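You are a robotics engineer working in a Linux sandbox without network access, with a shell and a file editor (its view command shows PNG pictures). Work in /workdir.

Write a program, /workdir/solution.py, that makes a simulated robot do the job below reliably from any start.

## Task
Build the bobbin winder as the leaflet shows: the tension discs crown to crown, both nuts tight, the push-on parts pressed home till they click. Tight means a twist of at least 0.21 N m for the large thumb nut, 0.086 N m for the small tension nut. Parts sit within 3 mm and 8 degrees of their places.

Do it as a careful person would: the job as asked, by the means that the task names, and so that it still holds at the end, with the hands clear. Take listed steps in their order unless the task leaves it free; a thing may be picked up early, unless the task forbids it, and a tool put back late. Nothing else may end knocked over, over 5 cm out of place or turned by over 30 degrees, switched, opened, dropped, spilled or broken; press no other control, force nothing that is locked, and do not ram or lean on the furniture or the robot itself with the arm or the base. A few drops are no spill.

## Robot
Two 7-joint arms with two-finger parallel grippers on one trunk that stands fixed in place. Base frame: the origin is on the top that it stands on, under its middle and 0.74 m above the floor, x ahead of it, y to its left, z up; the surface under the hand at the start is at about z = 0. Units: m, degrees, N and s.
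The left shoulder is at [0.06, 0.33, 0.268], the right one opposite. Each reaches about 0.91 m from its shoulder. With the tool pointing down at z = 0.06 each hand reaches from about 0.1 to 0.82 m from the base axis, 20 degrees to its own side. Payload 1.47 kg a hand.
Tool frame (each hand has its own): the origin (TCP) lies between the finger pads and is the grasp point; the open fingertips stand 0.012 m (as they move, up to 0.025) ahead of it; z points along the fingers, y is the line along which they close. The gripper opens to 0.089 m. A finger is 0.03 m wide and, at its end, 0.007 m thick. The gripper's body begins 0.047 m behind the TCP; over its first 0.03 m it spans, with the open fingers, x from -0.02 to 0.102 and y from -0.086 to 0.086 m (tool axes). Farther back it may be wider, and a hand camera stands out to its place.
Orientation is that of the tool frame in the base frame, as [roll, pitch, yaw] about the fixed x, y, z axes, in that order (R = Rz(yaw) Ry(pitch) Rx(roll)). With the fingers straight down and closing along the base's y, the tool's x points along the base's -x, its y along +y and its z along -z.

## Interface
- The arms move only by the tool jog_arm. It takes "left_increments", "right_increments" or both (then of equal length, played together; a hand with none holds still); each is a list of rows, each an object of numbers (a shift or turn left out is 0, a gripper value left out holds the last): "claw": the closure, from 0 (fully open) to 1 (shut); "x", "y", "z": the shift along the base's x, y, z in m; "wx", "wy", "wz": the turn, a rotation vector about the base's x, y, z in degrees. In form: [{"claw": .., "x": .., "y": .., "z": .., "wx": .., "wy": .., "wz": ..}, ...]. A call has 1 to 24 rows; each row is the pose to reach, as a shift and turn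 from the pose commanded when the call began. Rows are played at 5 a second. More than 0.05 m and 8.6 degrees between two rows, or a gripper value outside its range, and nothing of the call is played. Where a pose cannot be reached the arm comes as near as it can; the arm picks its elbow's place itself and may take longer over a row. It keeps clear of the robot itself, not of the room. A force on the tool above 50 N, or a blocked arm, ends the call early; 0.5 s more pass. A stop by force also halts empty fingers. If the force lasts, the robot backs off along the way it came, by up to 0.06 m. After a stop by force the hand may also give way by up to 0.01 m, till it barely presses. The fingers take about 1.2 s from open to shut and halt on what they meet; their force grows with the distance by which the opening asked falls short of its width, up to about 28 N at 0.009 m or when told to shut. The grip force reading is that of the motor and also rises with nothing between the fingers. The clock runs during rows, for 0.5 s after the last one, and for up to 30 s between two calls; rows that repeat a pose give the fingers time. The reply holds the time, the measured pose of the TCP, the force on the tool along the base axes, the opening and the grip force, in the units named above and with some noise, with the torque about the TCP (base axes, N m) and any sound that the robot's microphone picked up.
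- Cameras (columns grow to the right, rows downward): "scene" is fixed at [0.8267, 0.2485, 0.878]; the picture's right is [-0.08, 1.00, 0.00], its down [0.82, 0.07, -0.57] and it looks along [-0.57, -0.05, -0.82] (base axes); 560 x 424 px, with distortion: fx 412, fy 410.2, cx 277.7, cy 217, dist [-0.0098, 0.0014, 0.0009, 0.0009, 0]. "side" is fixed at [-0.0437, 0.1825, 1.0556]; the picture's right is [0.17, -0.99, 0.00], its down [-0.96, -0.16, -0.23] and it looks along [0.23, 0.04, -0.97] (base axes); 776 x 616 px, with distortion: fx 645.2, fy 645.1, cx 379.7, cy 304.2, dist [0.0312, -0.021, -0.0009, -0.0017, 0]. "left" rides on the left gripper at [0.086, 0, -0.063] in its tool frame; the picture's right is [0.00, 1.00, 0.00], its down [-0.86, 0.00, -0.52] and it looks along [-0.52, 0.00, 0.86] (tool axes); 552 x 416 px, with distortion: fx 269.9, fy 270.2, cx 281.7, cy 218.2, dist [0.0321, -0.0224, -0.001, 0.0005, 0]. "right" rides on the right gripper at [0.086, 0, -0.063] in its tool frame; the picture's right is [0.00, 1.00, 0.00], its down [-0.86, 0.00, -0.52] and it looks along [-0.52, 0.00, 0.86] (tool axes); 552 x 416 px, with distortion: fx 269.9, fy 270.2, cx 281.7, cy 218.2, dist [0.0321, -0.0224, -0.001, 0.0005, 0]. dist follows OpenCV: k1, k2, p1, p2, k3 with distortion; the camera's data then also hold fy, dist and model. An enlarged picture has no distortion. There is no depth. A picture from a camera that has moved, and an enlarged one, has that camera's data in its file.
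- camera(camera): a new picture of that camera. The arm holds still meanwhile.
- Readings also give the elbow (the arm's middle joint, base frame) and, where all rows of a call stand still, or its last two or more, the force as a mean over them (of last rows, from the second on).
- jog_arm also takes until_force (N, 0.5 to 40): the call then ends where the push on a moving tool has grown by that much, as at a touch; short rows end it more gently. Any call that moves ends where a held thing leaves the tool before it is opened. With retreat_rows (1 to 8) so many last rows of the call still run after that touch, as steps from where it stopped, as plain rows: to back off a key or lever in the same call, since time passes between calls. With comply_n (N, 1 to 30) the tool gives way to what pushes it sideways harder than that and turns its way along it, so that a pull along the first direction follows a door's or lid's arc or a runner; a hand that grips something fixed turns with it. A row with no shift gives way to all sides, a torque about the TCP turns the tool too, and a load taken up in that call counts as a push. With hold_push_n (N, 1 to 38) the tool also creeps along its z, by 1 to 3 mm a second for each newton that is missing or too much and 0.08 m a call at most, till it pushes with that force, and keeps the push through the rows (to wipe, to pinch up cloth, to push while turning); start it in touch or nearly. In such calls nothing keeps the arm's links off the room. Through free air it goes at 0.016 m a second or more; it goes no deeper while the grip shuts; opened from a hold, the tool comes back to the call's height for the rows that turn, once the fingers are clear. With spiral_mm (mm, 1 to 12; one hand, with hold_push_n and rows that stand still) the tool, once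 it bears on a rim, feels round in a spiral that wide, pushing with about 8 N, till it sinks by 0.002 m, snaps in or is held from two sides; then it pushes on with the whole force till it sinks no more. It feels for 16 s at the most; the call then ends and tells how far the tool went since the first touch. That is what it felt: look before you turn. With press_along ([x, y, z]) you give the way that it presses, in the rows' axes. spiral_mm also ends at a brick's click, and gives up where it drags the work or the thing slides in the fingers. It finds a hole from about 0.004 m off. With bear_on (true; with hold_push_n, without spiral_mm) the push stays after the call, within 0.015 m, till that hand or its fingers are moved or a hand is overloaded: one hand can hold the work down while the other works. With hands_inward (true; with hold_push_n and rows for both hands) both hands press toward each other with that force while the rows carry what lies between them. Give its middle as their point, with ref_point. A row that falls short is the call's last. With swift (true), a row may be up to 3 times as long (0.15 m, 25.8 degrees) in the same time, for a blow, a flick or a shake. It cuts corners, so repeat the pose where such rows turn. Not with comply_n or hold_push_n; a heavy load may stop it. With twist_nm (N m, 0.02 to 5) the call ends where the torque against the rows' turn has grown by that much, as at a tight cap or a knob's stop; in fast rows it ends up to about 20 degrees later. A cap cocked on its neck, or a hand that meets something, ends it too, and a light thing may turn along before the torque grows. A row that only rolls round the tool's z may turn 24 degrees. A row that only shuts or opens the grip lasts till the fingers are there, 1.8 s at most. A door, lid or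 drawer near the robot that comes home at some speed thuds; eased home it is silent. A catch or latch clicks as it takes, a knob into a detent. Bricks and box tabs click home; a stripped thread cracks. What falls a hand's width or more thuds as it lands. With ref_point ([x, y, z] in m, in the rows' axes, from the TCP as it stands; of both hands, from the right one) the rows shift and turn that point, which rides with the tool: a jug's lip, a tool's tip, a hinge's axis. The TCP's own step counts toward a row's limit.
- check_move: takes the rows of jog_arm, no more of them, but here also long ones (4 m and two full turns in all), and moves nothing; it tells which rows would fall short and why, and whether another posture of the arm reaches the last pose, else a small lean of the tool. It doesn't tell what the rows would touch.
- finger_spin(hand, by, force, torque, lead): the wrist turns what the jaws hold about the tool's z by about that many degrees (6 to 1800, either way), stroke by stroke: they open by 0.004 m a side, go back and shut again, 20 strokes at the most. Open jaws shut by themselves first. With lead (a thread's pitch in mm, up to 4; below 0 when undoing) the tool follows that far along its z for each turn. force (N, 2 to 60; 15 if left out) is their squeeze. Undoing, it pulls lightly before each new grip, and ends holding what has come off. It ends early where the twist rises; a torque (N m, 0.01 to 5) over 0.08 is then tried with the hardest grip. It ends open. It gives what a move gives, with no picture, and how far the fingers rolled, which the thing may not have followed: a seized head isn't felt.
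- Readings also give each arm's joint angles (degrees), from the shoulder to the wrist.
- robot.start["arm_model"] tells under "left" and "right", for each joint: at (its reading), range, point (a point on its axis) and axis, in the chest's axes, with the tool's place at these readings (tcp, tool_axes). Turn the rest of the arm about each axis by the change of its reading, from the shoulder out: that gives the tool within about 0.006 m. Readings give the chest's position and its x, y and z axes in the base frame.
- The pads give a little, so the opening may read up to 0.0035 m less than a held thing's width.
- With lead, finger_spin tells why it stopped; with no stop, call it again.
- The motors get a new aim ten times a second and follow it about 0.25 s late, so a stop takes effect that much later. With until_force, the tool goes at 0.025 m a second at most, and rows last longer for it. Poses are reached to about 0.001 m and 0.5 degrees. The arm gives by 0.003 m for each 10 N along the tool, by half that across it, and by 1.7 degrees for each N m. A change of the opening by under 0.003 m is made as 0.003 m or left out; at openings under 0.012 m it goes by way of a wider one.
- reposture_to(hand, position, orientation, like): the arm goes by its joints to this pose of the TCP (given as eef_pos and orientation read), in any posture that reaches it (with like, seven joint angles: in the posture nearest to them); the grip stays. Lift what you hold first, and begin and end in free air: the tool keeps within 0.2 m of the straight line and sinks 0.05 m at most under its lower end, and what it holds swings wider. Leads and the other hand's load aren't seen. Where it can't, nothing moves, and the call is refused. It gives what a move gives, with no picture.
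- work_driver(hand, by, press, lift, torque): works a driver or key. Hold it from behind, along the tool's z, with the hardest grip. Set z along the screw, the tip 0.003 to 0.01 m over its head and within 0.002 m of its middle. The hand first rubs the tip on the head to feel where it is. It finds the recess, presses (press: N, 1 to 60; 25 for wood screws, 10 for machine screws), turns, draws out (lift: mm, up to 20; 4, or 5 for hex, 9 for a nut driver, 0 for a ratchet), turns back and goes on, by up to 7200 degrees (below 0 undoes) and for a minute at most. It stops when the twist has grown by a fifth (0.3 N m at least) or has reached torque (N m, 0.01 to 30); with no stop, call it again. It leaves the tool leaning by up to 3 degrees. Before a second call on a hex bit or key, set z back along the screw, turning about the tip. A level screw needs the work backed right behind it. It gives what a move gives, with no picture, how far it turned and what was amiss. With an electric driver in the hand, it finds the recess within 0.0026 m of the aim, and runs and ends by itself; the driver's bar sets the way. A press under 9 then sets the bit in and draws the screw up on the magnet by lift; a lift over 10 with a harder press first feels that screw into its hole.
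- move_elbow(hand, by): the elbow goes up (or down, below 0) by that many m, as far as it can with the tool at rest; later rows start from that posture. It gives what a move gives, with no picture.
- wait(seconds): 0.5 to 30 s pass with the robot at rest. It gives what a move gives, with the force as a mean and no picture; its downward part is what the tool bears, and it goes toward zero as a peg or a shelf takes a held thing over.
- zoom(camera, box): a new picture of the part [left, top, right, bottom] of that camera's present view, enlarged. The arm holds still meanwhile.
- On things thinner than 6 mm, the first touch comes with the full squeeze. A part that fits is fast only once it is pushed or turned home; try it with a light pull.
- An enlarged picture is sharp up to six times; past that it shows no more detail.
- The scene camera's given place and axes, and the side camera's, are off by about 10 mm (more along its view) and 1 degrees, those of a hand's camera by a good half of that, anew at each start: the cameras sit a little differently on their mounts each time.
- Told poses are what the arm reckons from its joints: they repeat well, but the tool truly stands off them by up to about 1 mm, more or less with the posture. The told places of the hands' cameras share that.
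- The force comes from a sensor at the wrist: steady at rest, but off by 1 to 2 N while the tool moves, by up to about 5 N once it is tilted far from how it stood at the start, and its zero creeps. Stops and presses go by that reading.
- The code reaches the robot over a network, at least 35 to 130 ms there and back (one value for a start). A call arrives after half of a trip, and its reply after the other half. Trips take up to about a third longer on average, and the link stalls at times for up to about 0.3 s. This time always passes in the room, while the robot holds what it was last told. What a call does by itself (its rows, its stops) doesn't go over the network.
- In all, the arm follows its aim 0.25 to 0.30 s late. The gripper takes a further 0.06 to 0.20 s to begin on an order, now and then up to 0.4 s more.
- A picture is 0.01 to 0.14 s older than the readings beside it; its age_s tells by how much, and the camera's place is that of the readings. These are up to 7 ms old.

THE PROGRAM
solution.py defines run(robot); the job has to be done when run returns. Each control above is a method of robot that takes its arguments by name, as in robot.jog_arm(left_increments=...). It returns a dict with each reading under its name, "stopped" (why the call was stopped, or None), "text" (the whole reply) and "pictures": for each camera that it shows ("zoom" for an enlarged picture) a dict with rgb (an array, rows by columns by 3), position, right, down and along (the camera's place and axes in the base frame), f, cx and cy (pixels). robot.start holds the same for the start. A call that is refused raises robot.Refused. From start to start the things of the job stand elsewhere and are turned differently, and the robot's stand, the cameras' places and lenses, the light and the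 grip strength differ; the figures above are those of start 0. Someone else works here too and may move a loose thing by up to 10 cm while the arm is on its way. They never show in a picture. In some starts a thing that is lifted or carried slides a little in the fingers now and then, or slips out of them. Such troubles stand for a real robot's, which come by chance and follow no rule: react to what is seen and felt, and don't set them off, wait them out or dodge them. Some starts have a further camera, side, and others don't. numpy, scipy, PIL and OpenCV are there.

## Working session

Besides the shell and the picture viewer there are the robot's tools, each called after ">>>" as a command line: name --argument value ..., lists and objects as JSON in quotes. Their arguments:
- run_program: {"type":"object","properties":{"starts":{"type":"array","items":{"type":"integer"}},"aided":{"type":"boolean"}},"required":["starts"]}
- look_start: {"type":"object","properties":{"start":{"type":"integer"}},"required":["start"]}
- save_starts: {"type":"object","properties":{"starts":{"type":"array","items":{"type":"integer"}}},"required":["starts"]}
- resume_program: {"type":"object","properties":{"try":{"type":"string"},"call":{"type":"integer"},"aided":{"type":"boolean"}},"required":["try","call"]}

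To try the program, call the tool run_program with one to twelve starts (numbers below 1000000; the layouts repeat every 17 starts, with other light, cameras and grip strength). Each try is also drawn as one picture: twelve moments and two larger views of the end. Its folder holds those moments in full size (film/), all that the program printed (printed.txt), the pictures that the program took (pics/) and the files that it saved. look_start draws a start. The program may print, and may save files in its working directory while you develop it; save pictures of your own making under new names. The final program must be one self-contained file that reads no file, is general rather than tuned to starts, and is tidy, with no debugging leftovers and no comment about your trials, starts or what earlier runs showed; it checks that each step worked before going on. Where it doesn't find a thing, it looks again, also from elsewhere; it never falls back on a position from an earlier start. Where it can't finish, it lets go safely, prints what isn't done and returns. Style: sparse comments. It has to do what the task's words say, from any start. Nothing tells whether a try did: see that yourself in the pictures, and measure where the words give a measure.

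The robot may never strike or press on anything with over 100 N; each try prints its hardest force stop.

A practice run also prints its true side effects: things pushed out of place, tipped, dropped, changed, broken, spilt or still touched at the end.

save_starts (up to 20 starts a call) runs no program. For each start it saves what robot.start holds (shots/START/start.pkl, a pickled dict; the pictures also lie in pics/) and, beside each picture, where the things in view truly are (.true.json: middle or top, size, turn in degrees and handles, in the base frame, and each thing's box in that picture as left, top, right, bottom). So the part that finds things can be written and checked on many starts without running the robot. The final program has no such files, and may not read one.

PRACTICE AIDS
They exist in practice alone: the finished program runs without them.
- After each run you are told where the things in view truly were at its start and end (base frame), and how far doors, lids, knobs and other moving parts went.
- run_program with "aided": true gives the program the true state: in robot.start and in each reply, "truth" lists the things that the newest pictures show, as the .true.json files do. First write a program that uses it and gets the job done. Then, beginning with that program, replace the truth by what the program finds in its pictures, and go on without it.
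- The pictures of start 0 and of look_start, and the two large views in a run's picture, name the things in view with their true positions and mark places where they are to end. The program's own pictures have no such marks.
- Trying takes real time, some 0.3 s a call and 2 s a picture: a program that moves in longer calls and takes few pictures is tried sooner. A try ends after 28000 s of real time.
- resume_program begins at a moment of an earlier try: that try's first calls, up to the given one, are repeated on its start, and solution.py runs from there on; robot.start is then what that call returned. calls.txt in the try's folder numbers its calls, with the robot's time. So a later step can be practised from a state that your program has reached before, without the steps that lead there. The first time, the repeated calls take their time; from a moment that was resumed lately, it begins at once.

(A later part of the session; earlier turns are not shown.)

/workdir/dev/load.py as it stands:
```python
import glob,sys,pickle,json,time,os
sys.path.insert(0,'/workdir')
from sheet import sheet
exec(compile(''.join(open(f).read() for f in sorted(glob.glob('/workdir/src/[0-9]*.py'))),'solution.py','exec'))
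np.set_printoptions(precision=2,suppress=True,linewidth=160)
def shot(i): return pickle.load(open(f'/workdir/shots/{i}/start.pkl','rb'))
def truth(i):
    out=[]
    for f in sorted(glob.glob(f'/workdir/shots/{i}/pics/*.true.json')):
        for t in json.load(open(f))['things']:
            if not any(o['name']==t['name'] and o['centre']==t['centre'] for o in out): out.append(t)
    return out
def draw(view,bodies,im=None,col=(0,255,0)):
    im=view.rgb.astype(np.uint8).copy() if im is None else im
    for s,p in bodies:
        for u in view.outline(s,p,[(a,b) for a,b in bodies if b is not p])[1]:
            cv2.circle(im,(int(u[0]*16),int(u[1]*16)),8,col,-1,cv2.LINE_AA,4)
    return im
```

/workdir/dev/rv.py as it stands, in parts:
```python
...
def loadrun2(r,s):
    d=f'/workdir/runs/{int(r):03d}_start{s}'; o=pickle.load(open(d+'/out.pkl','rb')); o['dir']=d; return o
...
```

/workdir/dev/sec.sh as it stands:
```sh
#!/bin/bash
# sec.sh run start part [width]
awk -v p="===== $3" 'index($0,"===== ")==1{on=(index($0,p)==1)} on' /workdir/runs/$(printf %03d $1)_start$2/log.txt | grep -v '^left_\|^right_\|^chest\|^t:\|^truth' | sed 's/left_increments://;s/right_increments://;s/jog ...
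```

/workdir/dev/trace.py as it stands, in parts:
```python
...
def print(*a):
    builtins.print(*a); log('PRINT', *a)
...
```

View /workdir/runs/017_start0/film.png

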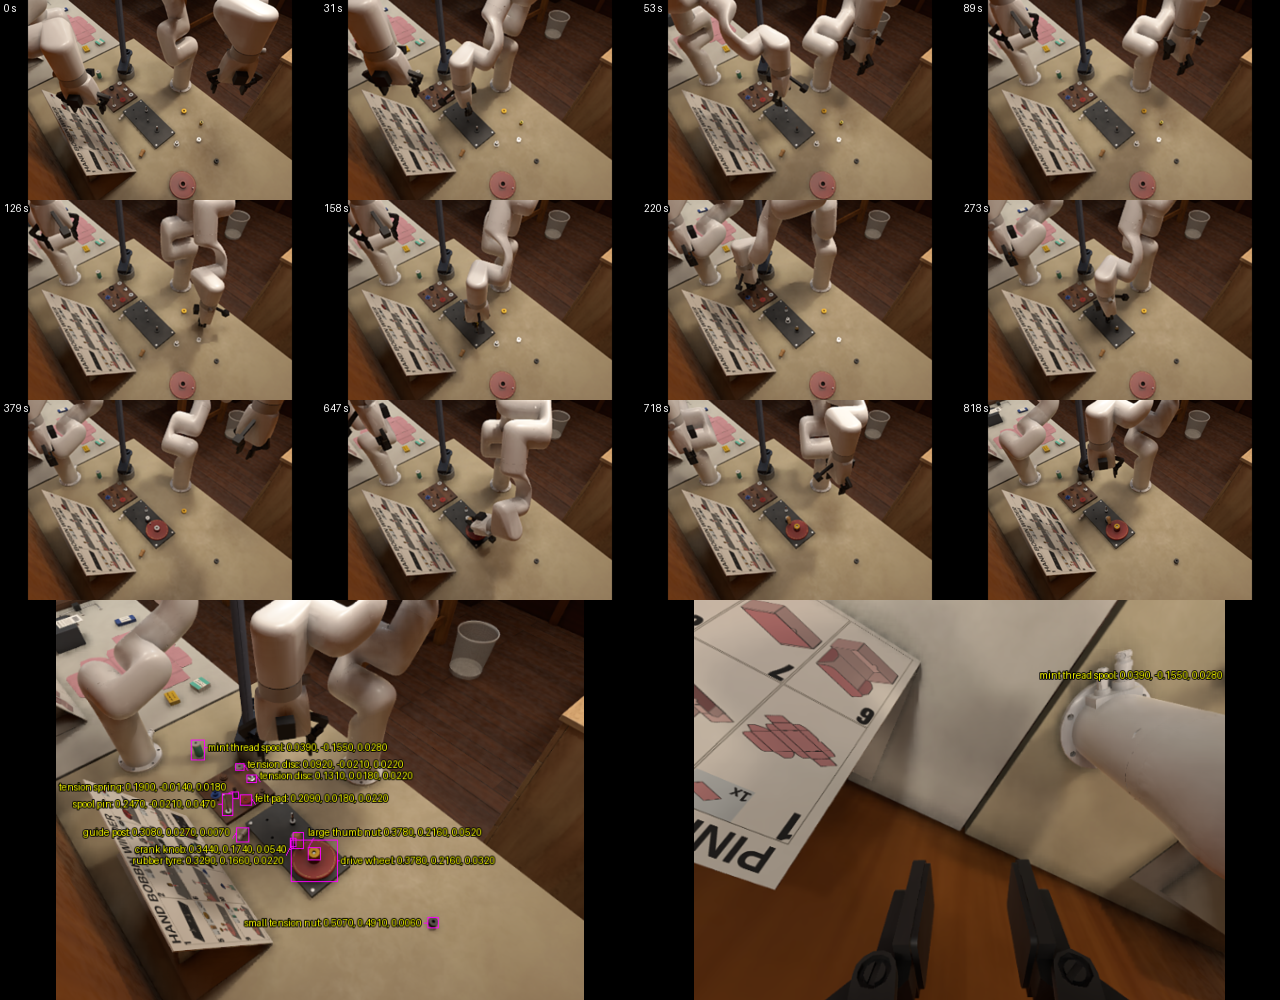

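```bash
cd /workdir && for s in 1 2 3; do echo "--- $s"; dev/sec.sh 17 $s knob 200 | grep -E 'PICK|GRIP|HOME|ease|EASED|CHECK|crank|PRESSED|MISHAP|heard' | head -48; done
```

```text
--- 1
 crank 355.37316613350106 (0.48433704717580445, 59.33185608623121)
PICK knob left cost 6.8 lean 56 off [-1.11 0.06 -0. ] [-0.01 0.01 0.22] grip [ 4.01 -0. 39.8 ]
GRIP knob rest firm [-0.24 -0.11 -0. -0.04 0.05 0.21] 0.57 free [-0.24 -0.14 0.01 -0.09 -0.03 0.42] 0.57
 truth-est (tool axes) crank knob [-0.18 0.22 -0.14] 86 86
GRIP knob firm [-0.02 0. -0.02 0. 0.61 -0.01] 0.72 free [ 0.11 0.01 -0.17 -0.01 1.33 0.05] 0.73
 truth-est (tool axes) crank knob [-0.3 -0.03 -0.76] 0 0
HOME knob [-0.38 -0.17] 0.32 27
HOME wide [-0.52 0.17 -0.35]
 ease h 23.33 off [-0.8 0.23] F [0. 0. 0.] drift [0. 0.] rot [-0.04 -0.16 0.02] w 20.8 
 ease h 21.03 off [0.23 0.6 ] F [-0.2 -0.3 -0.2] drift [-0.38 -0.17] rot [ 0.02 -0.11 -0.03] w 20.8 
 ease h 19.13 off [-0.42 -0.14] F [-0.2 -0.4 -0.5] drift [-0.51 0.09] rot [ 0.02 -0.11 0.07] w 20.8 
 ease h 17.03 off [ 0.63 -0.79] F [ 0. -0.4 -0.1] drift [-0.65 -0.14] rot [ 0.02 -0.11 -0.03] w 20.8 
 ease h 16.46 off [0.12 0.94] F [-0.5 -1. 2.1] drift [-0.15 -0.29] rot [-0.11 -0.09 0.02] w 20.8 stuck
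 ease h 15.46 off [0.38 0.53] F [ 0.4 -0.9 5.4] drift [-0.47 -0.01] rot [-0.17 -0.14 0.08] w 20.8 
 ease h 15.42 off [0.36 0.6 ] F [-0.6 -2.5 10.4] drift [-0.45 0.21] rot [-0.43 -0.1 -0.02] w 20.8 stuck
 ease h 15.42 off [0.53 0.81] F [ 1.1 -1.9 12.3] drift [-0.57 0.26] rot [-0.3 0.01 2.88] w 20.8 stuck
 ease h 15.28 off [ 0.29 -0.26] F [-1. -0.9 18. ] drift [-0.5 0.51] rot [-0.29 0.28 -3.03] w 20.8 stuck
 ease h 14.51 off [ 1.22 -0.02] F [-1.3 -2.7 19.5] drift [-0.42 0.4 ] rot [-0.5 0.23 2.78] w 20.8 
 ease h 14.10 off [1.78 0. ] F [-3.6 -1.9 23. ] drift [-0.11 0.46] rot [-0.62 0.53 0.13] w 20.8 stuck
 ease h 11.93 off [ 2.5 -1.36] F [-3.5 -4.1 21.7] drift [0.14 0.81] rot [-0.44 0.81 2.42] w 20.8 
 ease h 10.93 off [1.69 0.07] F [-5.8 -2.1 23.8] drift [1.11 0.6 ] rot [-0.68 0.6 -0.07] w 20.8 
 ease h 10.07 off [ 1.34 -0.05] F [-5.8 -2.6 25.3] drift [1.04 0.92] rot [-0.42 0.56 -0.28] w 20.8 
 ease h 6.14 off [ 1.71 -0.86] F [-4.5 -2.3 21.7] drift [0.87 1.02] rot [-0.42 0.43 -0.23] w 20.8 
 ease h -1.39 off [ 2.08 -1.97] F [-1.7 -1.1 7.6] drift [1.27 0.96] rot [-0.1 0.57 -0.23] w 17.6 
 ease h -1.50 off [ 1.73 -0.45] F [-7.3 -2.7 12. ] drift [2.49 0.75] rot [-0.49 0.64 -0.28] w 17.6 stuck
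 ease h -1.73 off [ 1.9 -0.22] F [-5.9 -3.9 14.2] drift [2.42 0.81] rot [-0.51 0.89 2.62] w 17.2 stuck
 ease h -1.87 off [ 1.4 -0.77] F [-4.3 -3.4 13.5] drift [2.51 0.87] rot [-0.4 0.84 -3.18] w 17.2 stuck
 ease h -2.53 off [ 1.75 -0.25] F [-5.7 -2.7 14.5] drift [2.78 0.62] rot [-0.44 0.95 2.27] w 17.2 
EASED knob h -2.53 entry 17.000000000000004 lift 0.0 snaps 0
CHECK knob [-0.01 0.01 0.07 -0.99 0.08 -0. ] 0.16
CHECK knob [ 0.13 -0.06 -0.08 -0.72 -1.6 -0.01] 0.22
CHECK knob [ 0.05 0.02 1.07 -0.23 -0.41 -0. ] 0.13
CHECK knob [-0.01 -0.09 -0.02 0.02 -0.17 0. ] 0.14
PRINT MISHAP 677.0 the knob is not in its place
 crank 13.846186937974531 (0.4863494342351913, 59.33185608623121)
PICK knob right cost 16.9 lean 57 off [-0.3 0.93 -0. ] [-0.05 -0.03 -0.86] grip [ 3. 0. 45.1]
GRIP knob rest firm [ 0.27 0.24 0.02 -0.19 1.55 0.89] 0.59 free [ 0.38 0.23 -0.06 -0.21 4.05 0.97] 0.64
 truth-est (tool axes) crank knob [-0.33 0.85 0.16] 87 86
GRIP knob SLID firm [ 0.3 -0.03 -0.08 0.01 -1.39 -0.03] 0.73 free [ 0.43 -0.02 -0.23 0.01 -3.85 -0.02] 0.72
 truth-est (tool axes) crank knob [0.53 0.67 0.31] 1 0
GRIP knob firm [ 0.06 0.07 0.02 0.13 1.59 -0.58] 0.77 free [-0.12 0.11 0.17 0.19 -0.81 -0.83] 0.76
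 truth-est (tool axes) crank knob [0.27 1.03 0.46] 3 0
HOME knob [-0.42 -0.62] 0.20 59
HOME wide [-0.61 0.42 -0.23]
 ease h 22.23 off [ 0.43 -0.43] F [0. 0. 0.] drift [0. 0.] rot [ 0.12 -0.09 -0.25] w 20.8 
 ease h 21.50 off [-0.42 0.77] F [0. 0. 0.2] drift [0.3 0.04] rot [ 0.08 -0.19 -0.25] w 20.8 
 ease h 19.40 off [ 0.37 -0.14] F [0. 0. 0.5] drift [-0.13 0.1 ] rot [ 0.08 -0.19 -0.25] w 20.8 
 ease h 17.40 off [0.19 0.1 ] F [ 0. -0.1 0.7] drift [0.03 0.21] rot [ 0.08 -0.19 -0.25] w 20.8 
--- 2
 crank 359.07501178764875 (0.38499907964435703, 59.33185608623121)
PICK knob left cost 8.2 lean 56 off [ 0.82 1.8 -0. ] [ 0.03 -0.15 2.3 ] grip [ 4.01 0. 39.8 ]
GRIP knob rest firm [ 0.48 0.21 0.06 -0.18 0.68 0.87] 0.67 free [ 0.18 0.21 0.41 -0.21 -0.14 1. ] 0.67
 truth-est (tool axes) crank knob [ 0.09 -0.3 0.26] 86 86
GRIP knob firm [-0.06 -0.01 -0. 0.01 0.21 -0.06] 0.72 free [ 0.28 -0.02 -0.4 -0. 1.22 -0. ] 0.74
 truth-est (tool axes) crank knob [-0.84 0.45 -0.3 ] 1 0
HOME knob [-0.05 -0.58] 0.30 24
HOME wide [-0.27 0.6 0.06]
 ease h 23.27 off [ 0.28 -0.38] F [0. 0. 0.] drift [0. 0.] rot [-0.01 -0.17 -0.04] w 20.3 
 ease h 20.64 off [0.17 0.83] F [ 0. 0.1 -0.2] drift [ 0.23 -0.04] rot [ 0.12 -0.18 -0.09] w 20.3 
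 ease h 18.64 off [ 0.15 -0.66] F [ 0.1 0.2 -0.5] drift [0.01 0.33] rot [ 0.12 -0.18 -0.09] w 20.3 
 ease h 17.27 off [-0.86 -0.34] F [-0.3 -0.1 1.6] drift [0.3 0.17] rot [ 0.05 -0.11 -0.09] w 20.3 
 ease h 16.84 off [-0.71 -0.19] F [-0.3 1. 4.1] drift [ 0.07 -0.26] rot [ 0.06 -0.24 -0.04] w 20.3 stuck
 ease h 16.24 off [-0.37 0.17] F [0.2 1.3 6.4] drift [-0.16 -0.46] rot [ 0.06 -0.24 -0.04] w 20.3 
 ease h 15.77 off [-0.1 0.36] F [-0.8 0.6 11.3] drift [-0.33 -0.37] rot [-0.13 -0.29 -0.04] w 20.3 stuck
 ease h 15.69 off [0.73 0.78] F [-0.5 -0.3 13.8] drift [-0.58 -0.2 ] rot [-0.02 -0.04 2.81] w 20.3 stuck
 ease h 15.20 off [0.69 0.33] F [-1.2 -2.2 16. ] drift [-0.64 0.3 ] rot [-0.48 0.09 -3.04] w 20.3 stuck
 ease h 14.66 off [1.62 0.3 ] F [-1.9 -2.9 19.7] drift [-0.65 0.39] rot [-0.44 0.38 2.71] w 20.3 stuck
 ease h 13.79 off [ 2.23 -0.26] F [-2.3 -3.3 20.2] drift [-0.39 0.71] rot [-0.61 0.37 -3.29] w 20.3 
 ease h 11.49 off [ 2.12 -0.1 ] F [-3.3 -3.6 19.3] drift [0.24 0.98] rot [-0.62 0.35 -0.19] w 20.3 
 ease h 10.29 off [1.55 0.09] F [-3.6 -4.4 21.3] drift [0.65 1.24] rot [-0.69 0.29 -0.14] w 20.3 
 ease h 8.39 off [ 1.21 -0.34] F [-3.8 -3.8 21.8] drift [0.75 1.27] rot [-0.62 0.35 -0.19] w 20.3 
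 ease h 7.12 off [ 1.35 -0.41] F [-5.3 -1. 23.9] drift [0.86 1.1 ] rot [-0.69 0.42 -0.19] w 20.3 
 ease h 4.22 off [ 1.71 -0.71] F [-5.2 -2.4 22.9] drift [0.86 1.3 ] rot [-0.75 0.36 -0.24] w 20.3 
 ease h -1.44 off [ 0.64 -2.25] F [-1.2 0.7 11.2] drift [1.1 1.33] rot [-0.19 0.63 -0.2 ] w 17.2 
 ease h -1.41 off [ 0.62 -1.91] F [-6.5 1.4 16.5] drift [1.96 0.82] rot [-0.31 0.65 -0.45] w 17.2 stuck
 ease h -1.55 off [ 0.25 -1.87] F [-5.9 2.6 18.5] drift [2.05 0.5 ] rot [-0.12 1.09 -3.31] w 17.2 stuck
 ease h -1.87 off [ 0.83 -1.28] F [-6.9 1.5 21.1] drift [2.07 0.21] rot [-0.19 0.5 2.55] w 17.2 stuck
 ease h -1.71 off [ 0.39 -1.24] F [-6. 2.3 22.6] drift [1.99 0.21] rot [-0.24 0.71 -3.4 ] w 17.2 stuck
 ease h -3.78 off [ 1.58 -1.01] F [-4.3 0.2 17.6] drift [1.84 0.17] rot [-0.46 0.65 2.7 ] w 17.2 
EASED knob h -3.78 entry 17.000000000000004 lift 0.0 snaps 0
CHECK knob [-0.03 -0.02 1.23 -0.9 0.08 -0. ] 0.18
CHECK knob [-0.12 -0.13 -0.35 0.84 -0.03 -0. ] 0.04
CHECK knob [-0.03 0.11 17.88 0.04 -0.4 -0. ] 0.23
CHECK knob [ 0.05 -0.01 -0.12 -0.17 0.2 0. ] 0.07
PRINT MISHAP 725.3 the knob is not in its place
 crank 10.203424031921418 (0.31202657981109505, 59.33185608623121)
--- 3
 crank 1.8396781040749948 (0.39096169094818234, 59.33185608623121)
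PICK knob left cost 8.5 lean 36 off [ 1.11 -0.46 0. ] [-0.01 -0.01 0.24] grip [-13.38 0. 35.81]
GRIP knob rest firm [-0.05 0.02 0.02 -0.03 -1.82 -0.3 ] 0.73 free [-0.23 0.06 0.21 -0.06 -1.92 -0.64] 0.73
 truth-est (tool axes) crank knob [ 0.07 -0.55 0.03] 86 86
GRIP knob firm [-0.06 0.04 0.05 0. 0.1 0.1 ] 0.71 free [-0.12 0.02 0.11 -0.01 0.15 -0.09] 0.72
 truth-est (tool axes) crank knob [-0.64 -0.28 -0.22] 1 0
HOME knob [0. 0.] 0.00 0
HOME wide [-0.4 0.27 -0.49]
 ease h 22.75 off [0.01 0.17] F [0. 0. 0.] drift [0. 0.] rot [0.04 0.01 0.04] w 20.6 
 ease h 20.65 off [0.01 0.33] F [0. 0.2 0. ] drift [-0.09 0. ] rot [ 0.04 -0.05 -0.03] w 20.6 
 ease h 18.75 off [-0.19 0.24] F [-0.1 0.2 0.1] drift [-0.25 0.03] rot [ 0.04 -0.05 -0.03] w 20.6 
 ease h 17.08 off [ 0.53 -0.44] F [-0.2 0.7 2.3] drift [-0.38 -0.05] rot [0.14 0.02 0.04] w 20.6 
 ease h 17.02 off [ 0.58 -0.31] F [-1.8 -0.1 7.9] drift [-0.19 0.31] rot [0.24 0.08 0.12] w 20.6 stuck
 ease h 16.02 off [ 1.6 -0.22] F [ 0.7 -2.1 9.9] drift [-0.26 0.59] rot [-0.05 -0.11 2.79] w 20.6 
 ease h 15.65 off [1.3 0.13] F [-1.7 -3.2 12.4] drift [-0.09 1.14] rot [ 0.04 -0.11 -0.01] w 20.6 stuck
 ease h 15.32 off [1.76 0.3 ] F [-0.1 -3.4 18.8] drift [-0.37 1.41] rot [0.24 0.03 3.04] w 20.6 stuck
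 ease h 14.65 off [0.83 0.01] F [ 0.5 -2.9 19.7] drift [-0.56 1.88] rot [ 0.34 0.08 -3.18] w 20.6 
 ease h 13.99 off [ 1.67 -0.07] F [-0.2 -4.3 23.7] drift [-0.52 1.94] rot [ 0.44 0.09 -0.08] w 20.6 
 ease h 11.75 off [1.23 0.01] F [-0.5 -5.3 22.5] drift [-0.53 2.26] rot [ 0.34 0.15 -0.1 ] w 20.6 
 ease h 9.85 off [1.53 0. ] F [ 0. -5.3 23.5] drift [-0.61 2.24] rot [ 0.34 0.15 -0.1 ] w 20.6 
 ease h 9.49 off [1.58 0.01] F [-1.2 -4.8 29.4] drift [-0.63 2.37] rot [ 0.43 0.27 -0.04] w 20.6 stuck
 ease h 9.09 off [ 1. -0.68] F [-1.4 -4.3 32.5] drift [-0.8 2.59] rot [0.12 0.33 2.84] w 20.6 stuck
EASED knob h 9.09 entry 17.000000000000004 lift 4.0 snaps 0
CHECK knob [-0.02 0.01 1.05 0.18 0.25 0. ] 0.24
CHECK knob [-0.19 -0.18 0.99 -0.32 0.96 0. ] 0.20
CHECK knob [-0.09 -0.03 0.08 0.06 -0.17 -0. ] 0.27
CHECK knob [ 0.09 0.1 0.16 -0.68 -0.03 0. ] 0.25
PRINT MISHAP 639.5 the knob is not in its place
 crank 31.46091778835501 (0.3911024421759224, 59.33185608623121)
PICK knob left cost 2.6 lean 0 off [0.49 0. 0. ] [-0. -0. 0.] grip [ 0. 0. 43.28]
GRIP knob rest firm [-0.29 -0.05 -0.02 0.26 0.34 -0.01] 0.58 free [-0.17 -0.03 -0.12 0.3 0.35 -0.01] 0.61
 truth-est (tool axes) crank knob [ 0.3 0.26 -1.03] 3 0
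GRIP knob firm [-0.03 -0. -0. 0.01 -0.63 -0.01] 0.76 free [-0.13 -0. 0.09 0. -0.69 -0.01] 0.76
 truth-est (tool axes) crank knob [ 1.05 0.43 -1.52] 3 0
HOME knob [0.04 0.04] 0.01 59
HOME wide [-0.25 -0.14 -0.25]
 ease h 23.26 off [-0.06 -0.35] F [0. 0. 0.] drift [0. 0.] rot [ 0.03 0.09 -0.19] w 20.6 
 ease h 20.86 off [ 0.25 -0.49] F [ 0.1 -0.3 -0.4] drift [0.16 0.07] rot [ 0.11 0.02 -0.19] w 20.6 
 ease h 19.16 off [-0.2 0.64] F [-0.1 -0.2 -0.2] drift [0.31 0.27] rot [ 0.11 0.02 -0.19] w 20.6 
 ease h 16.96 off [ 0.06 -0.25] F [ 0.3 -0.2 -0.2] drift [ 0.09 -0.01] rot [ 0.11 0.02 -0.19] w 20.6 
 ease h 14.96 off [-0.21 0.71] F [ 0.3 -0.3 -0.2] drift [0.21 0.06] rot [ 0.04 -0.06 -0.19] w 20.6 
 ease h 12.86 off [ 0.17 -0.44] F [ 0.2 -0.2 -0.4] drift [ 0.01 -0.26] rot [ 0.11 0.02 -0.19] w 20.6 
 ease h 2.36 off [-0.03 -0.19] F [-0.1 0. -0.5] drift [ 0.17 -0.1 ] rot [ 0.11 0.02 -0.19] w 20.6 
 ease h 1.46 off [ 0.25 -0.13] F [-0.4 -0.4 -0.5] drift [ 0.24 -0.06] rot [ 0.11 0.02 -0.19] w 20.6 
 ease h -0.44 off [0.29 0.03] F [-0.1 -0.2 0. ] drift [0.18 0.03] rot [ 0.04 -0.06 -0.19] w 20.6 
 ease h -0.84 off [0.31 0.25] F [-1.5 0.5 3.8] drift [0.08 0.13] rot [ 0.18 -0.05 -0.19] w 20.6 stuck
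 ease h -1.14 off [0.53 0.32] F [ 1. -0.5 5. ] drift [-0.29 0.25] rot [-0.01 -0.41 -0.29] w 20.6 stuck
 ease h -1.34 off [0.49 0.44] F [-0.9 0.5 10. ] drift [-0.44 0.32] rot [ 0.12 -0.12 -0.19] w 20.6 stuck
```

```bash
cd /workdir/dev && cat show.py | head -40; python3 show.py 17 0 3 1 106 108 109 111 112 113
```

```text
from rv import *
# show.py run start cols scale idx...
o=loadrun2(sys.argv[1],sys.argv[2]); ids=[int(a) for a in sys.argv[5:]]
sheet([np.asarray(o['views'][i]['pic']['rgb']) for i in ids],int(sys.argv[3]),'/workdir/v/a.png',float(sys.argv[4]),[f"{i} {o['views'][i]['tag']} {o['views'][i]['fn']}" for i in ids])
```

View /workdir/v/a.png

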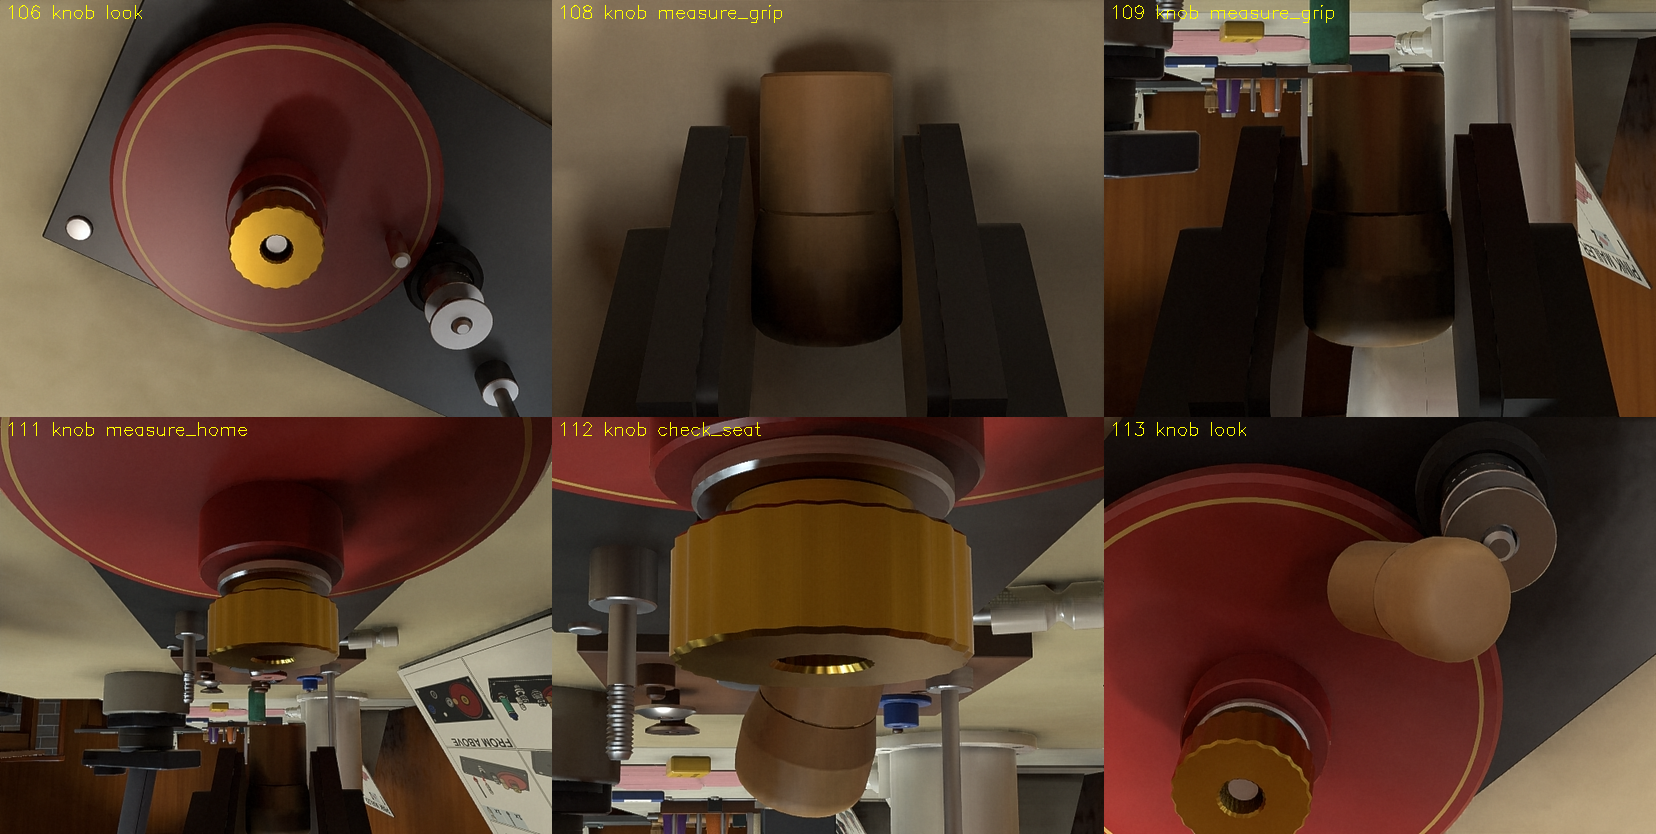

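```bash
cd /workdir/dev && cat rv.py | head -70; cat > t_k.py <<'EOF'
from rv import *
for s in (0,1,2,3):
    o=loadrun2(17,s)
    print('start',s)
    for i,v in enumerate(o['views']):
        if v['tag']=='knob':
            tt={t['name']:t for t in v['truth']}
            print(i,v['fn'],round(v['t']),[(n[:9],np.round(1000*np.array(tt[n]['centre']),1).tolist(),tt[n].get('tilt'),tt[n].get('yaw',tt[n].get('turn'))) for n in ('crank knob','drive wheel') if n in tt])
            if i>118+10*(s==3): break
print(tt['drive wheel'])
EOF
python3 t_k.py
```

```text
from load import *
import glob
class Dummy:
    class Refused(Exception): pass
def loadrun(r):
    d=sorted(glob.glob(f'/workdir/runs/{int(r):03d}_*'))[0]
    o=pickle.load(open(d+'/out.pkl','rb')); o['dir']=d
    return o
def mkview(o,i,final=True):
    e=o['views'][i]
    return View(e['pic'],o['state']['hands'][e['side']][0] if final else e['mount'],e['tool'],e['width'])
def mkjob(o,cls=None):
    r=Dummy(); r.start=o['start']; j=(cls or Bench)(r)
    for k,v in o['state'].items():
        if k=='things': j.things={n:[Block(*b) for b in bl] for n,bl in v.items()}
        elif k=='hands':
            for h in j.hands: h.mount,h.plate=v[h.side]
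        else: setattr(j,k,v)
    return j
def loadrun2(r,s):
    d=f'/workdir/runs/{int(r):03d}_start{s}'; o=pickle.load(open(d+'/out.pkl','rb')); o['dir']=d; return o
SURVEY={s:(9 if s in (0,2,4,8) else 7 if s==3 else 10) for s in range(17)}
NAMES={'axle bush':'bush','drive wheel':'wheel','flat washer':'washer','bobbin spindle':'spindle','steel bobbin':'bobbin','tension disc':'disc','tension spring':'spring','felt pad':'felt','mint thread spool':'spool','large thumb nut':'large nut','crank knob':'knob','rubber tyre':'tyre','small tension nut':'small nut','guide post':'guide post','spool pin':'spool pin','spool stopper':'stopper'}
def tname(t):
    n=NAMES.get(t['name'],t['name'])
    return n if n!='disc' else 'lower disc' if t['tilt']<90 else 'upper disc'
def truths(o,upto=None):
    T={}
    for e in o['views'][:upto]:
        for t in e['truth']: T[tname(t)]=t
    return T
start 0
106 look 607 [('crank kno', [495.0, 156.0, 10.0], 86, -21.0), ('drive whe', [378.0, 216.0, 31.0], 0, -124.0)]
107 inspect 618 [('crank kno', [495.0, 156.0, 10.0], 86, -21.0), ('drive whe', [378.0, 216.0, 31.0], 0, -124.0)]
108 measure_grip 626 [('crank kno', [495.0, 156.0, 10.0], 86, -17.0), ('drive whe', [378.0, 216.0, 31.0], 0, -124.0)]
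109 measure_grip 635 [('crank kno', [351.0, 181.0, 89.0], 0, 52.0), ('drive whe', [378.0, 216.0, 31.0], 0, -124.0)]
110 measure_home 635 [('crank kno', [351.0, 181.0, 89.0], 0, 52.0), ('drive whe', [378.0, 216.0, 31.0], 0, -124.0)]
111 measure_home 635 [('crank kno', [351.0, 181.0, 89.0], 0, 52.0), ('drive whe', [378.0, 216.0, 31.0], 0, -124.0)]
112 check_seat 663 [('crank kno', [344.0, 174.0, 54.0], 36, 54.0), ('drive whe', [378.0, 216.0, 32.0], 3, -123.0)]
113 look 669 [('crank kno', [344.0, 174.0, 54.0], 36, 54.0), ('drive whe', [378.0, 216.0, 32.0], 3, -123.0)]
114 look 673 [('crank kno', [344.0, 174.0, 54.0], 36, 54.0), ('drive whe', [378.0, 216.0, 32.0], 3, -123.0)]
115 look 679 [('crank kno', [344.0, 174.0, 54.0], 36, 54.0), ('drive whe', [378.0, 216.0, 32.0], 3, -123.0)]
116 look 682 [('crank kno', [344.0, 174.0, 54.0], 36, 54.0), ('drive whe', [378.0, 216.0, 32.0], 3, -123.0)]
117 look 686 [('crank kno', [344.0, 174.0, 54.0], 36, 54.0), ('drive whe', [378.0, 216.0, 32.0], 3, -123.0)]
118 scan 686 [('crank kno', [344.0, 174.0, 54.0], 36, 54.0), ('drive whe', [378.0, 216.0, 32.0], 3, -123.0)]
119 scan 686 [('crank kno', [344.0, 174.0, 54.0], 36, 54.0), ('drive whe', [378.0, 216.0, 32.0], 3, -123.0)]
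start 1
96 look 602 [('crank kno', [324.0, 490.0, 10.0], 86, 124.0), ('drive whe', [378.0, 215.0, 31.0], 0, -135.0)]
97 inspect 615 [('crank kno', [324.0, 490.0, 10.0], 86, 124.0), ('drive whe', [378.0, 215.0, 31.0], 0, -135.0)]
98 measure_grip 624 [('crank kno', [324.0, 490.0, 10.0], 86, 140.0), ('drive whe', [378.0, 215.0, 31.0], 0, -135.0)]
99 measure_grip 634 [('crank kno', [345.0, 187.0, 91.0], 0, 41.0), ('drive whe', [378.0, 215.0, 31.0], 0, -135.0)]
100 measure_home 634 [('crank kno', [345.0, 187.0, 91.0], 0, 41.0), ('drive whe', [378.0, 215.0, 31.0], 0, -135.0)]
101 measure_home 634 [('crank kno', [345.0, 187.0, 91.0], 0, 41.0), ('drive whe', [378.0, 215.0, 31.0], 0, -135.0)]
102 check_seat 661 [('crank kno', [240.0, 195.0, 10.0], 86, 119.0), ('drive whe', [378.0, 216.0, 31.0], 0, -131.0)]
103 look 668 [('crank kno', [240.0, 195.0, 10.0], 86, 119.0), ('drive whe', [378.0, 216.0, 31.0], 0, -131.0)]
104 look 672 [('crank kno', [240.0, 195.0, 10.0], 86, 119.0), ('drive whe', [378.0, 216.0, 31.0], 0, -131.0)]
105 look 677 [('crank kno', [240.0, 195.0, 10.0], 86, 119.0), ('drive whe', [378.0, 216.0, 31.0], 0, -131.0)]
106 look 681 [('crank kno', [240.0, 195.0, 10.0], 86, 119.0), ('drive whe', [378.0, 216.0, 31.0], 0, -131.0)]
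107 look 684 [('crank kno', [240.0, 195.0, 10.0], 86, 119.0), ('drive whe', [378.0, 216.0, 31.0], 0, -131.0)]
108 scan 684 [('crank kno', [240.0, 195.0, 10.0], 86, 119.0), ('drive whe', [378.0, 216.0, 31.0], 0, -131.0)]
109 scan 684 [('crank kno', [240.0, 195.0, 10.0], 86, 119.0), ('drive whe', [378.0, 216.0, 31.0], 0, -131.0)]
110 scan 684 [('crank kno', [240.0, 195.0, 10.0], 86, 119.0), ('drive whe', [378.0, 216.0, 31.0], 0, -131.0)]
111 scan 684 [('crank kno', [240.0, 195.0, 10.0], 86, 119.0), ('drive whe', [378.0, 216.0, 31.0], 0, -131.0)]
112 scan 684 [('crank kno', [240.0, 195.0, 10.0], 86, 119.0), ('drive whe', [378.0, 216.0, 31.0], 0, -131.0)]
113 look 690 [('crank kno', [240.0, 195.0, 10.0], 86, 119.0), ('drive whe', [378.0, 216.0, 31.0], 0, -131.0)]
114 scan 690 [('crank kno', [240.0, 195.0, 10.0], 86, 119.0), ('drive whe', [378.0, 216.0, 31.0], 0, -131.0)]
115 scan 690 [('crank kno', [240.0, 195.0, 10.0], 86, 119.0), ('drive whe', [378.0, 216.0, 31.0], 0, -131.0)]
116 scan 690 [('crank kno', [240.0, 195.0, 10.0], 86, 119.0), ('drive whe', [378.0, 216.0, 31.0], 0, -131.0)]
117 scan 690 [('crank kno', [240.0, 195.0, 10.0], 86, 119.0), ('drive whe', [378.0, 216.0, 31.0], 0, -131.0)]
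118 scan 690 [('crank kno', [240.0, 195.0, 10.0], 86, 119.0), ('drive whe', [378.0, 216.0, 31.0], 0, -131.0)]
119 scan 690 [('crank kno', [240.0, 195.0, 10.0], 86, 119.0), ('drive whe', [378.0, 216.0, 31.0], 0, -131.0)]
start 2
135 look 653 [('crank kno', [458.0, 260.0, 10.0], 86, -78.0), ('drive whe', [378.0, 216.0, 31.0], 1, -132.0)]
start 3
105 look 580 [('crank kno', [174.0, 341.0, 10.0], 86, -138.0), ('drive whe', [315.0, 270.0, 31.0], 0, -90.0)]
106 inspect 587 [('crank kno', [174.0, 341.0, 10.0], 86, -138.0), ('drive whe', [315.0, 270.0, 31.0], 0, -90.0)]
107 measure_grip 596 [('crank kno', [174.0, 341.0, 10.0], 86, -117.0), ('drive whe', [315.0, 270.0, 31.0], 0, -90.0)]
108 measure_grip 605 [('crank kno', [316.0, 224.0, 89.0], 1, -86.0), ('drive whe', [315.0, 270.0, 31.0], 0, -90.0)]
109 measure_home 605 [('crank kno', [316.0, 224.0, 89.0], 1, -86.0), ('drive whe', [315.0, 270.0, 31.0], 0, -90.0)]
110 measure_home 605 [('crank kno', [316.0, 224.0, 89.0], 1, -86.0), ('drive whe', [315.0, 270.0, 31.0], 0, -90.0)]
111 check_seat 623 [('crank kno', [315.0, 227.0, 45.0], 3, -75.0), ('drive whe', [315.0, 270.0, 32.0], 3, -90.0)]
112 look 630 [('crank kno', [315.0, 227.0, 45.0], 3, -75.0), ('drive whe', [315.0, 270.0, 32.0], 3, -90.0)]
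113 look 634 [('crank kno', [315.0, 227.0, 45.0], 3, -75.0), ('drive whe', [315.0, 270.0, 32.0], 3, -90.0)]
114 look 640 [('crank kno', [315.0, 227.0, 45.0], 3, -75.0), ('drive whe', [315.0, 270.0, 32.0], 3, -90.0)]
115 look 643 [('crank kno', [315.0, 227.0, 45.0], 3, -75.0), ('drive whe', [315.0, 270.0, 32.0], 3, -90.0)]
116 look 646 [('crank kno', [315.0, 227.0, 45.0], 3, -75.0), ('drive whe', [315.0, 270.0, 32.0], 3, -90.0)]
117 scan 646 [('crank kno', [315.0, 227.0, 45.0], 3, -75.0), ('drive whe', [315.0, 270.0, 32.0], 3, -90.0)]
118 scan 646 [('crank kno', [315.0, 227.0, 45.0], 3, -75.0), ('drive whe', [315.0, 270.0, 32.0], 3, -90.0)]
119 scan 646 [('crank kno', [315.0, 227.0, 45.0], 3, -75.0), ('drive whe', [315.0, 270.0, 32.0], 3, -90.0)]
120 scan 646 [('crank kno', [315.0, 227.0, 45.0], 3, -75.0), ('drive whe', [315.0, 270.0, 32.0], 3, -90.0)]
121 scan 646 [('crank kno', [315.0, 227.0, 45.0], 3, -75.0), ('drive whe', [315.0, 270.0, 32.0], 3, -90.0)]
122 look 651 [('crank kno', [315.0, 227.0, 45.0], 3, -75.0), ('drive whe', [315.0, 270.0, 32.0], 3, -90.0)]
123 scan 651 [('crank kno', [315.0, 227.0, 45.0], 3, -75.0), ('drive whe', [315.0, 270.0, 32.0], 3, -90.0)]
124 scan 651 [('crank kno', [315.0, 227.0, 45.0], 3, -75.0), ('drive whe', [315.0, 270.0, 32.0], 3, -90.0)]
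125 scan 651 [('crank kno', [315.0, 227.0, 45.0], 3, -75.0), ('drive whe', [315.0, 270.0, 32.0], 3, -90.0)]
126 scan 651 [('crank kno', [315.0, 227.0, 45.0], 3, -75.0), ('drive whe', [315.0, 270.0, 32.0], 3, -90.0)]
127 scan 651 [('crank kno', [315.0, 227.0, 45.0], 3, -75.0), ('drive whe', [315.0, 270.0, 32.0], 3, -90.0)]
128 inspect 657 [('crank kno', [315.0, 227.0, 45.0], 3, -75.0), ('drive whe', [315.0, 270.0, 32.0], 3, -90.0)]
129 measure_grip 664 [('crank kno', [314.0, 227.0, 45.0], 3, -75.0), ('drive whe', [315.0, 270.0, 32.0], 3, -90.0)]
{'name': 'drive wheel', 'centre': [0.315, 0.27, 0.032], 'size': [0.11, 0.11, 0.026], 'yaw': -90.0, 'tilt': 3, 'foot_top_z': [0.016, 0.047]}
```

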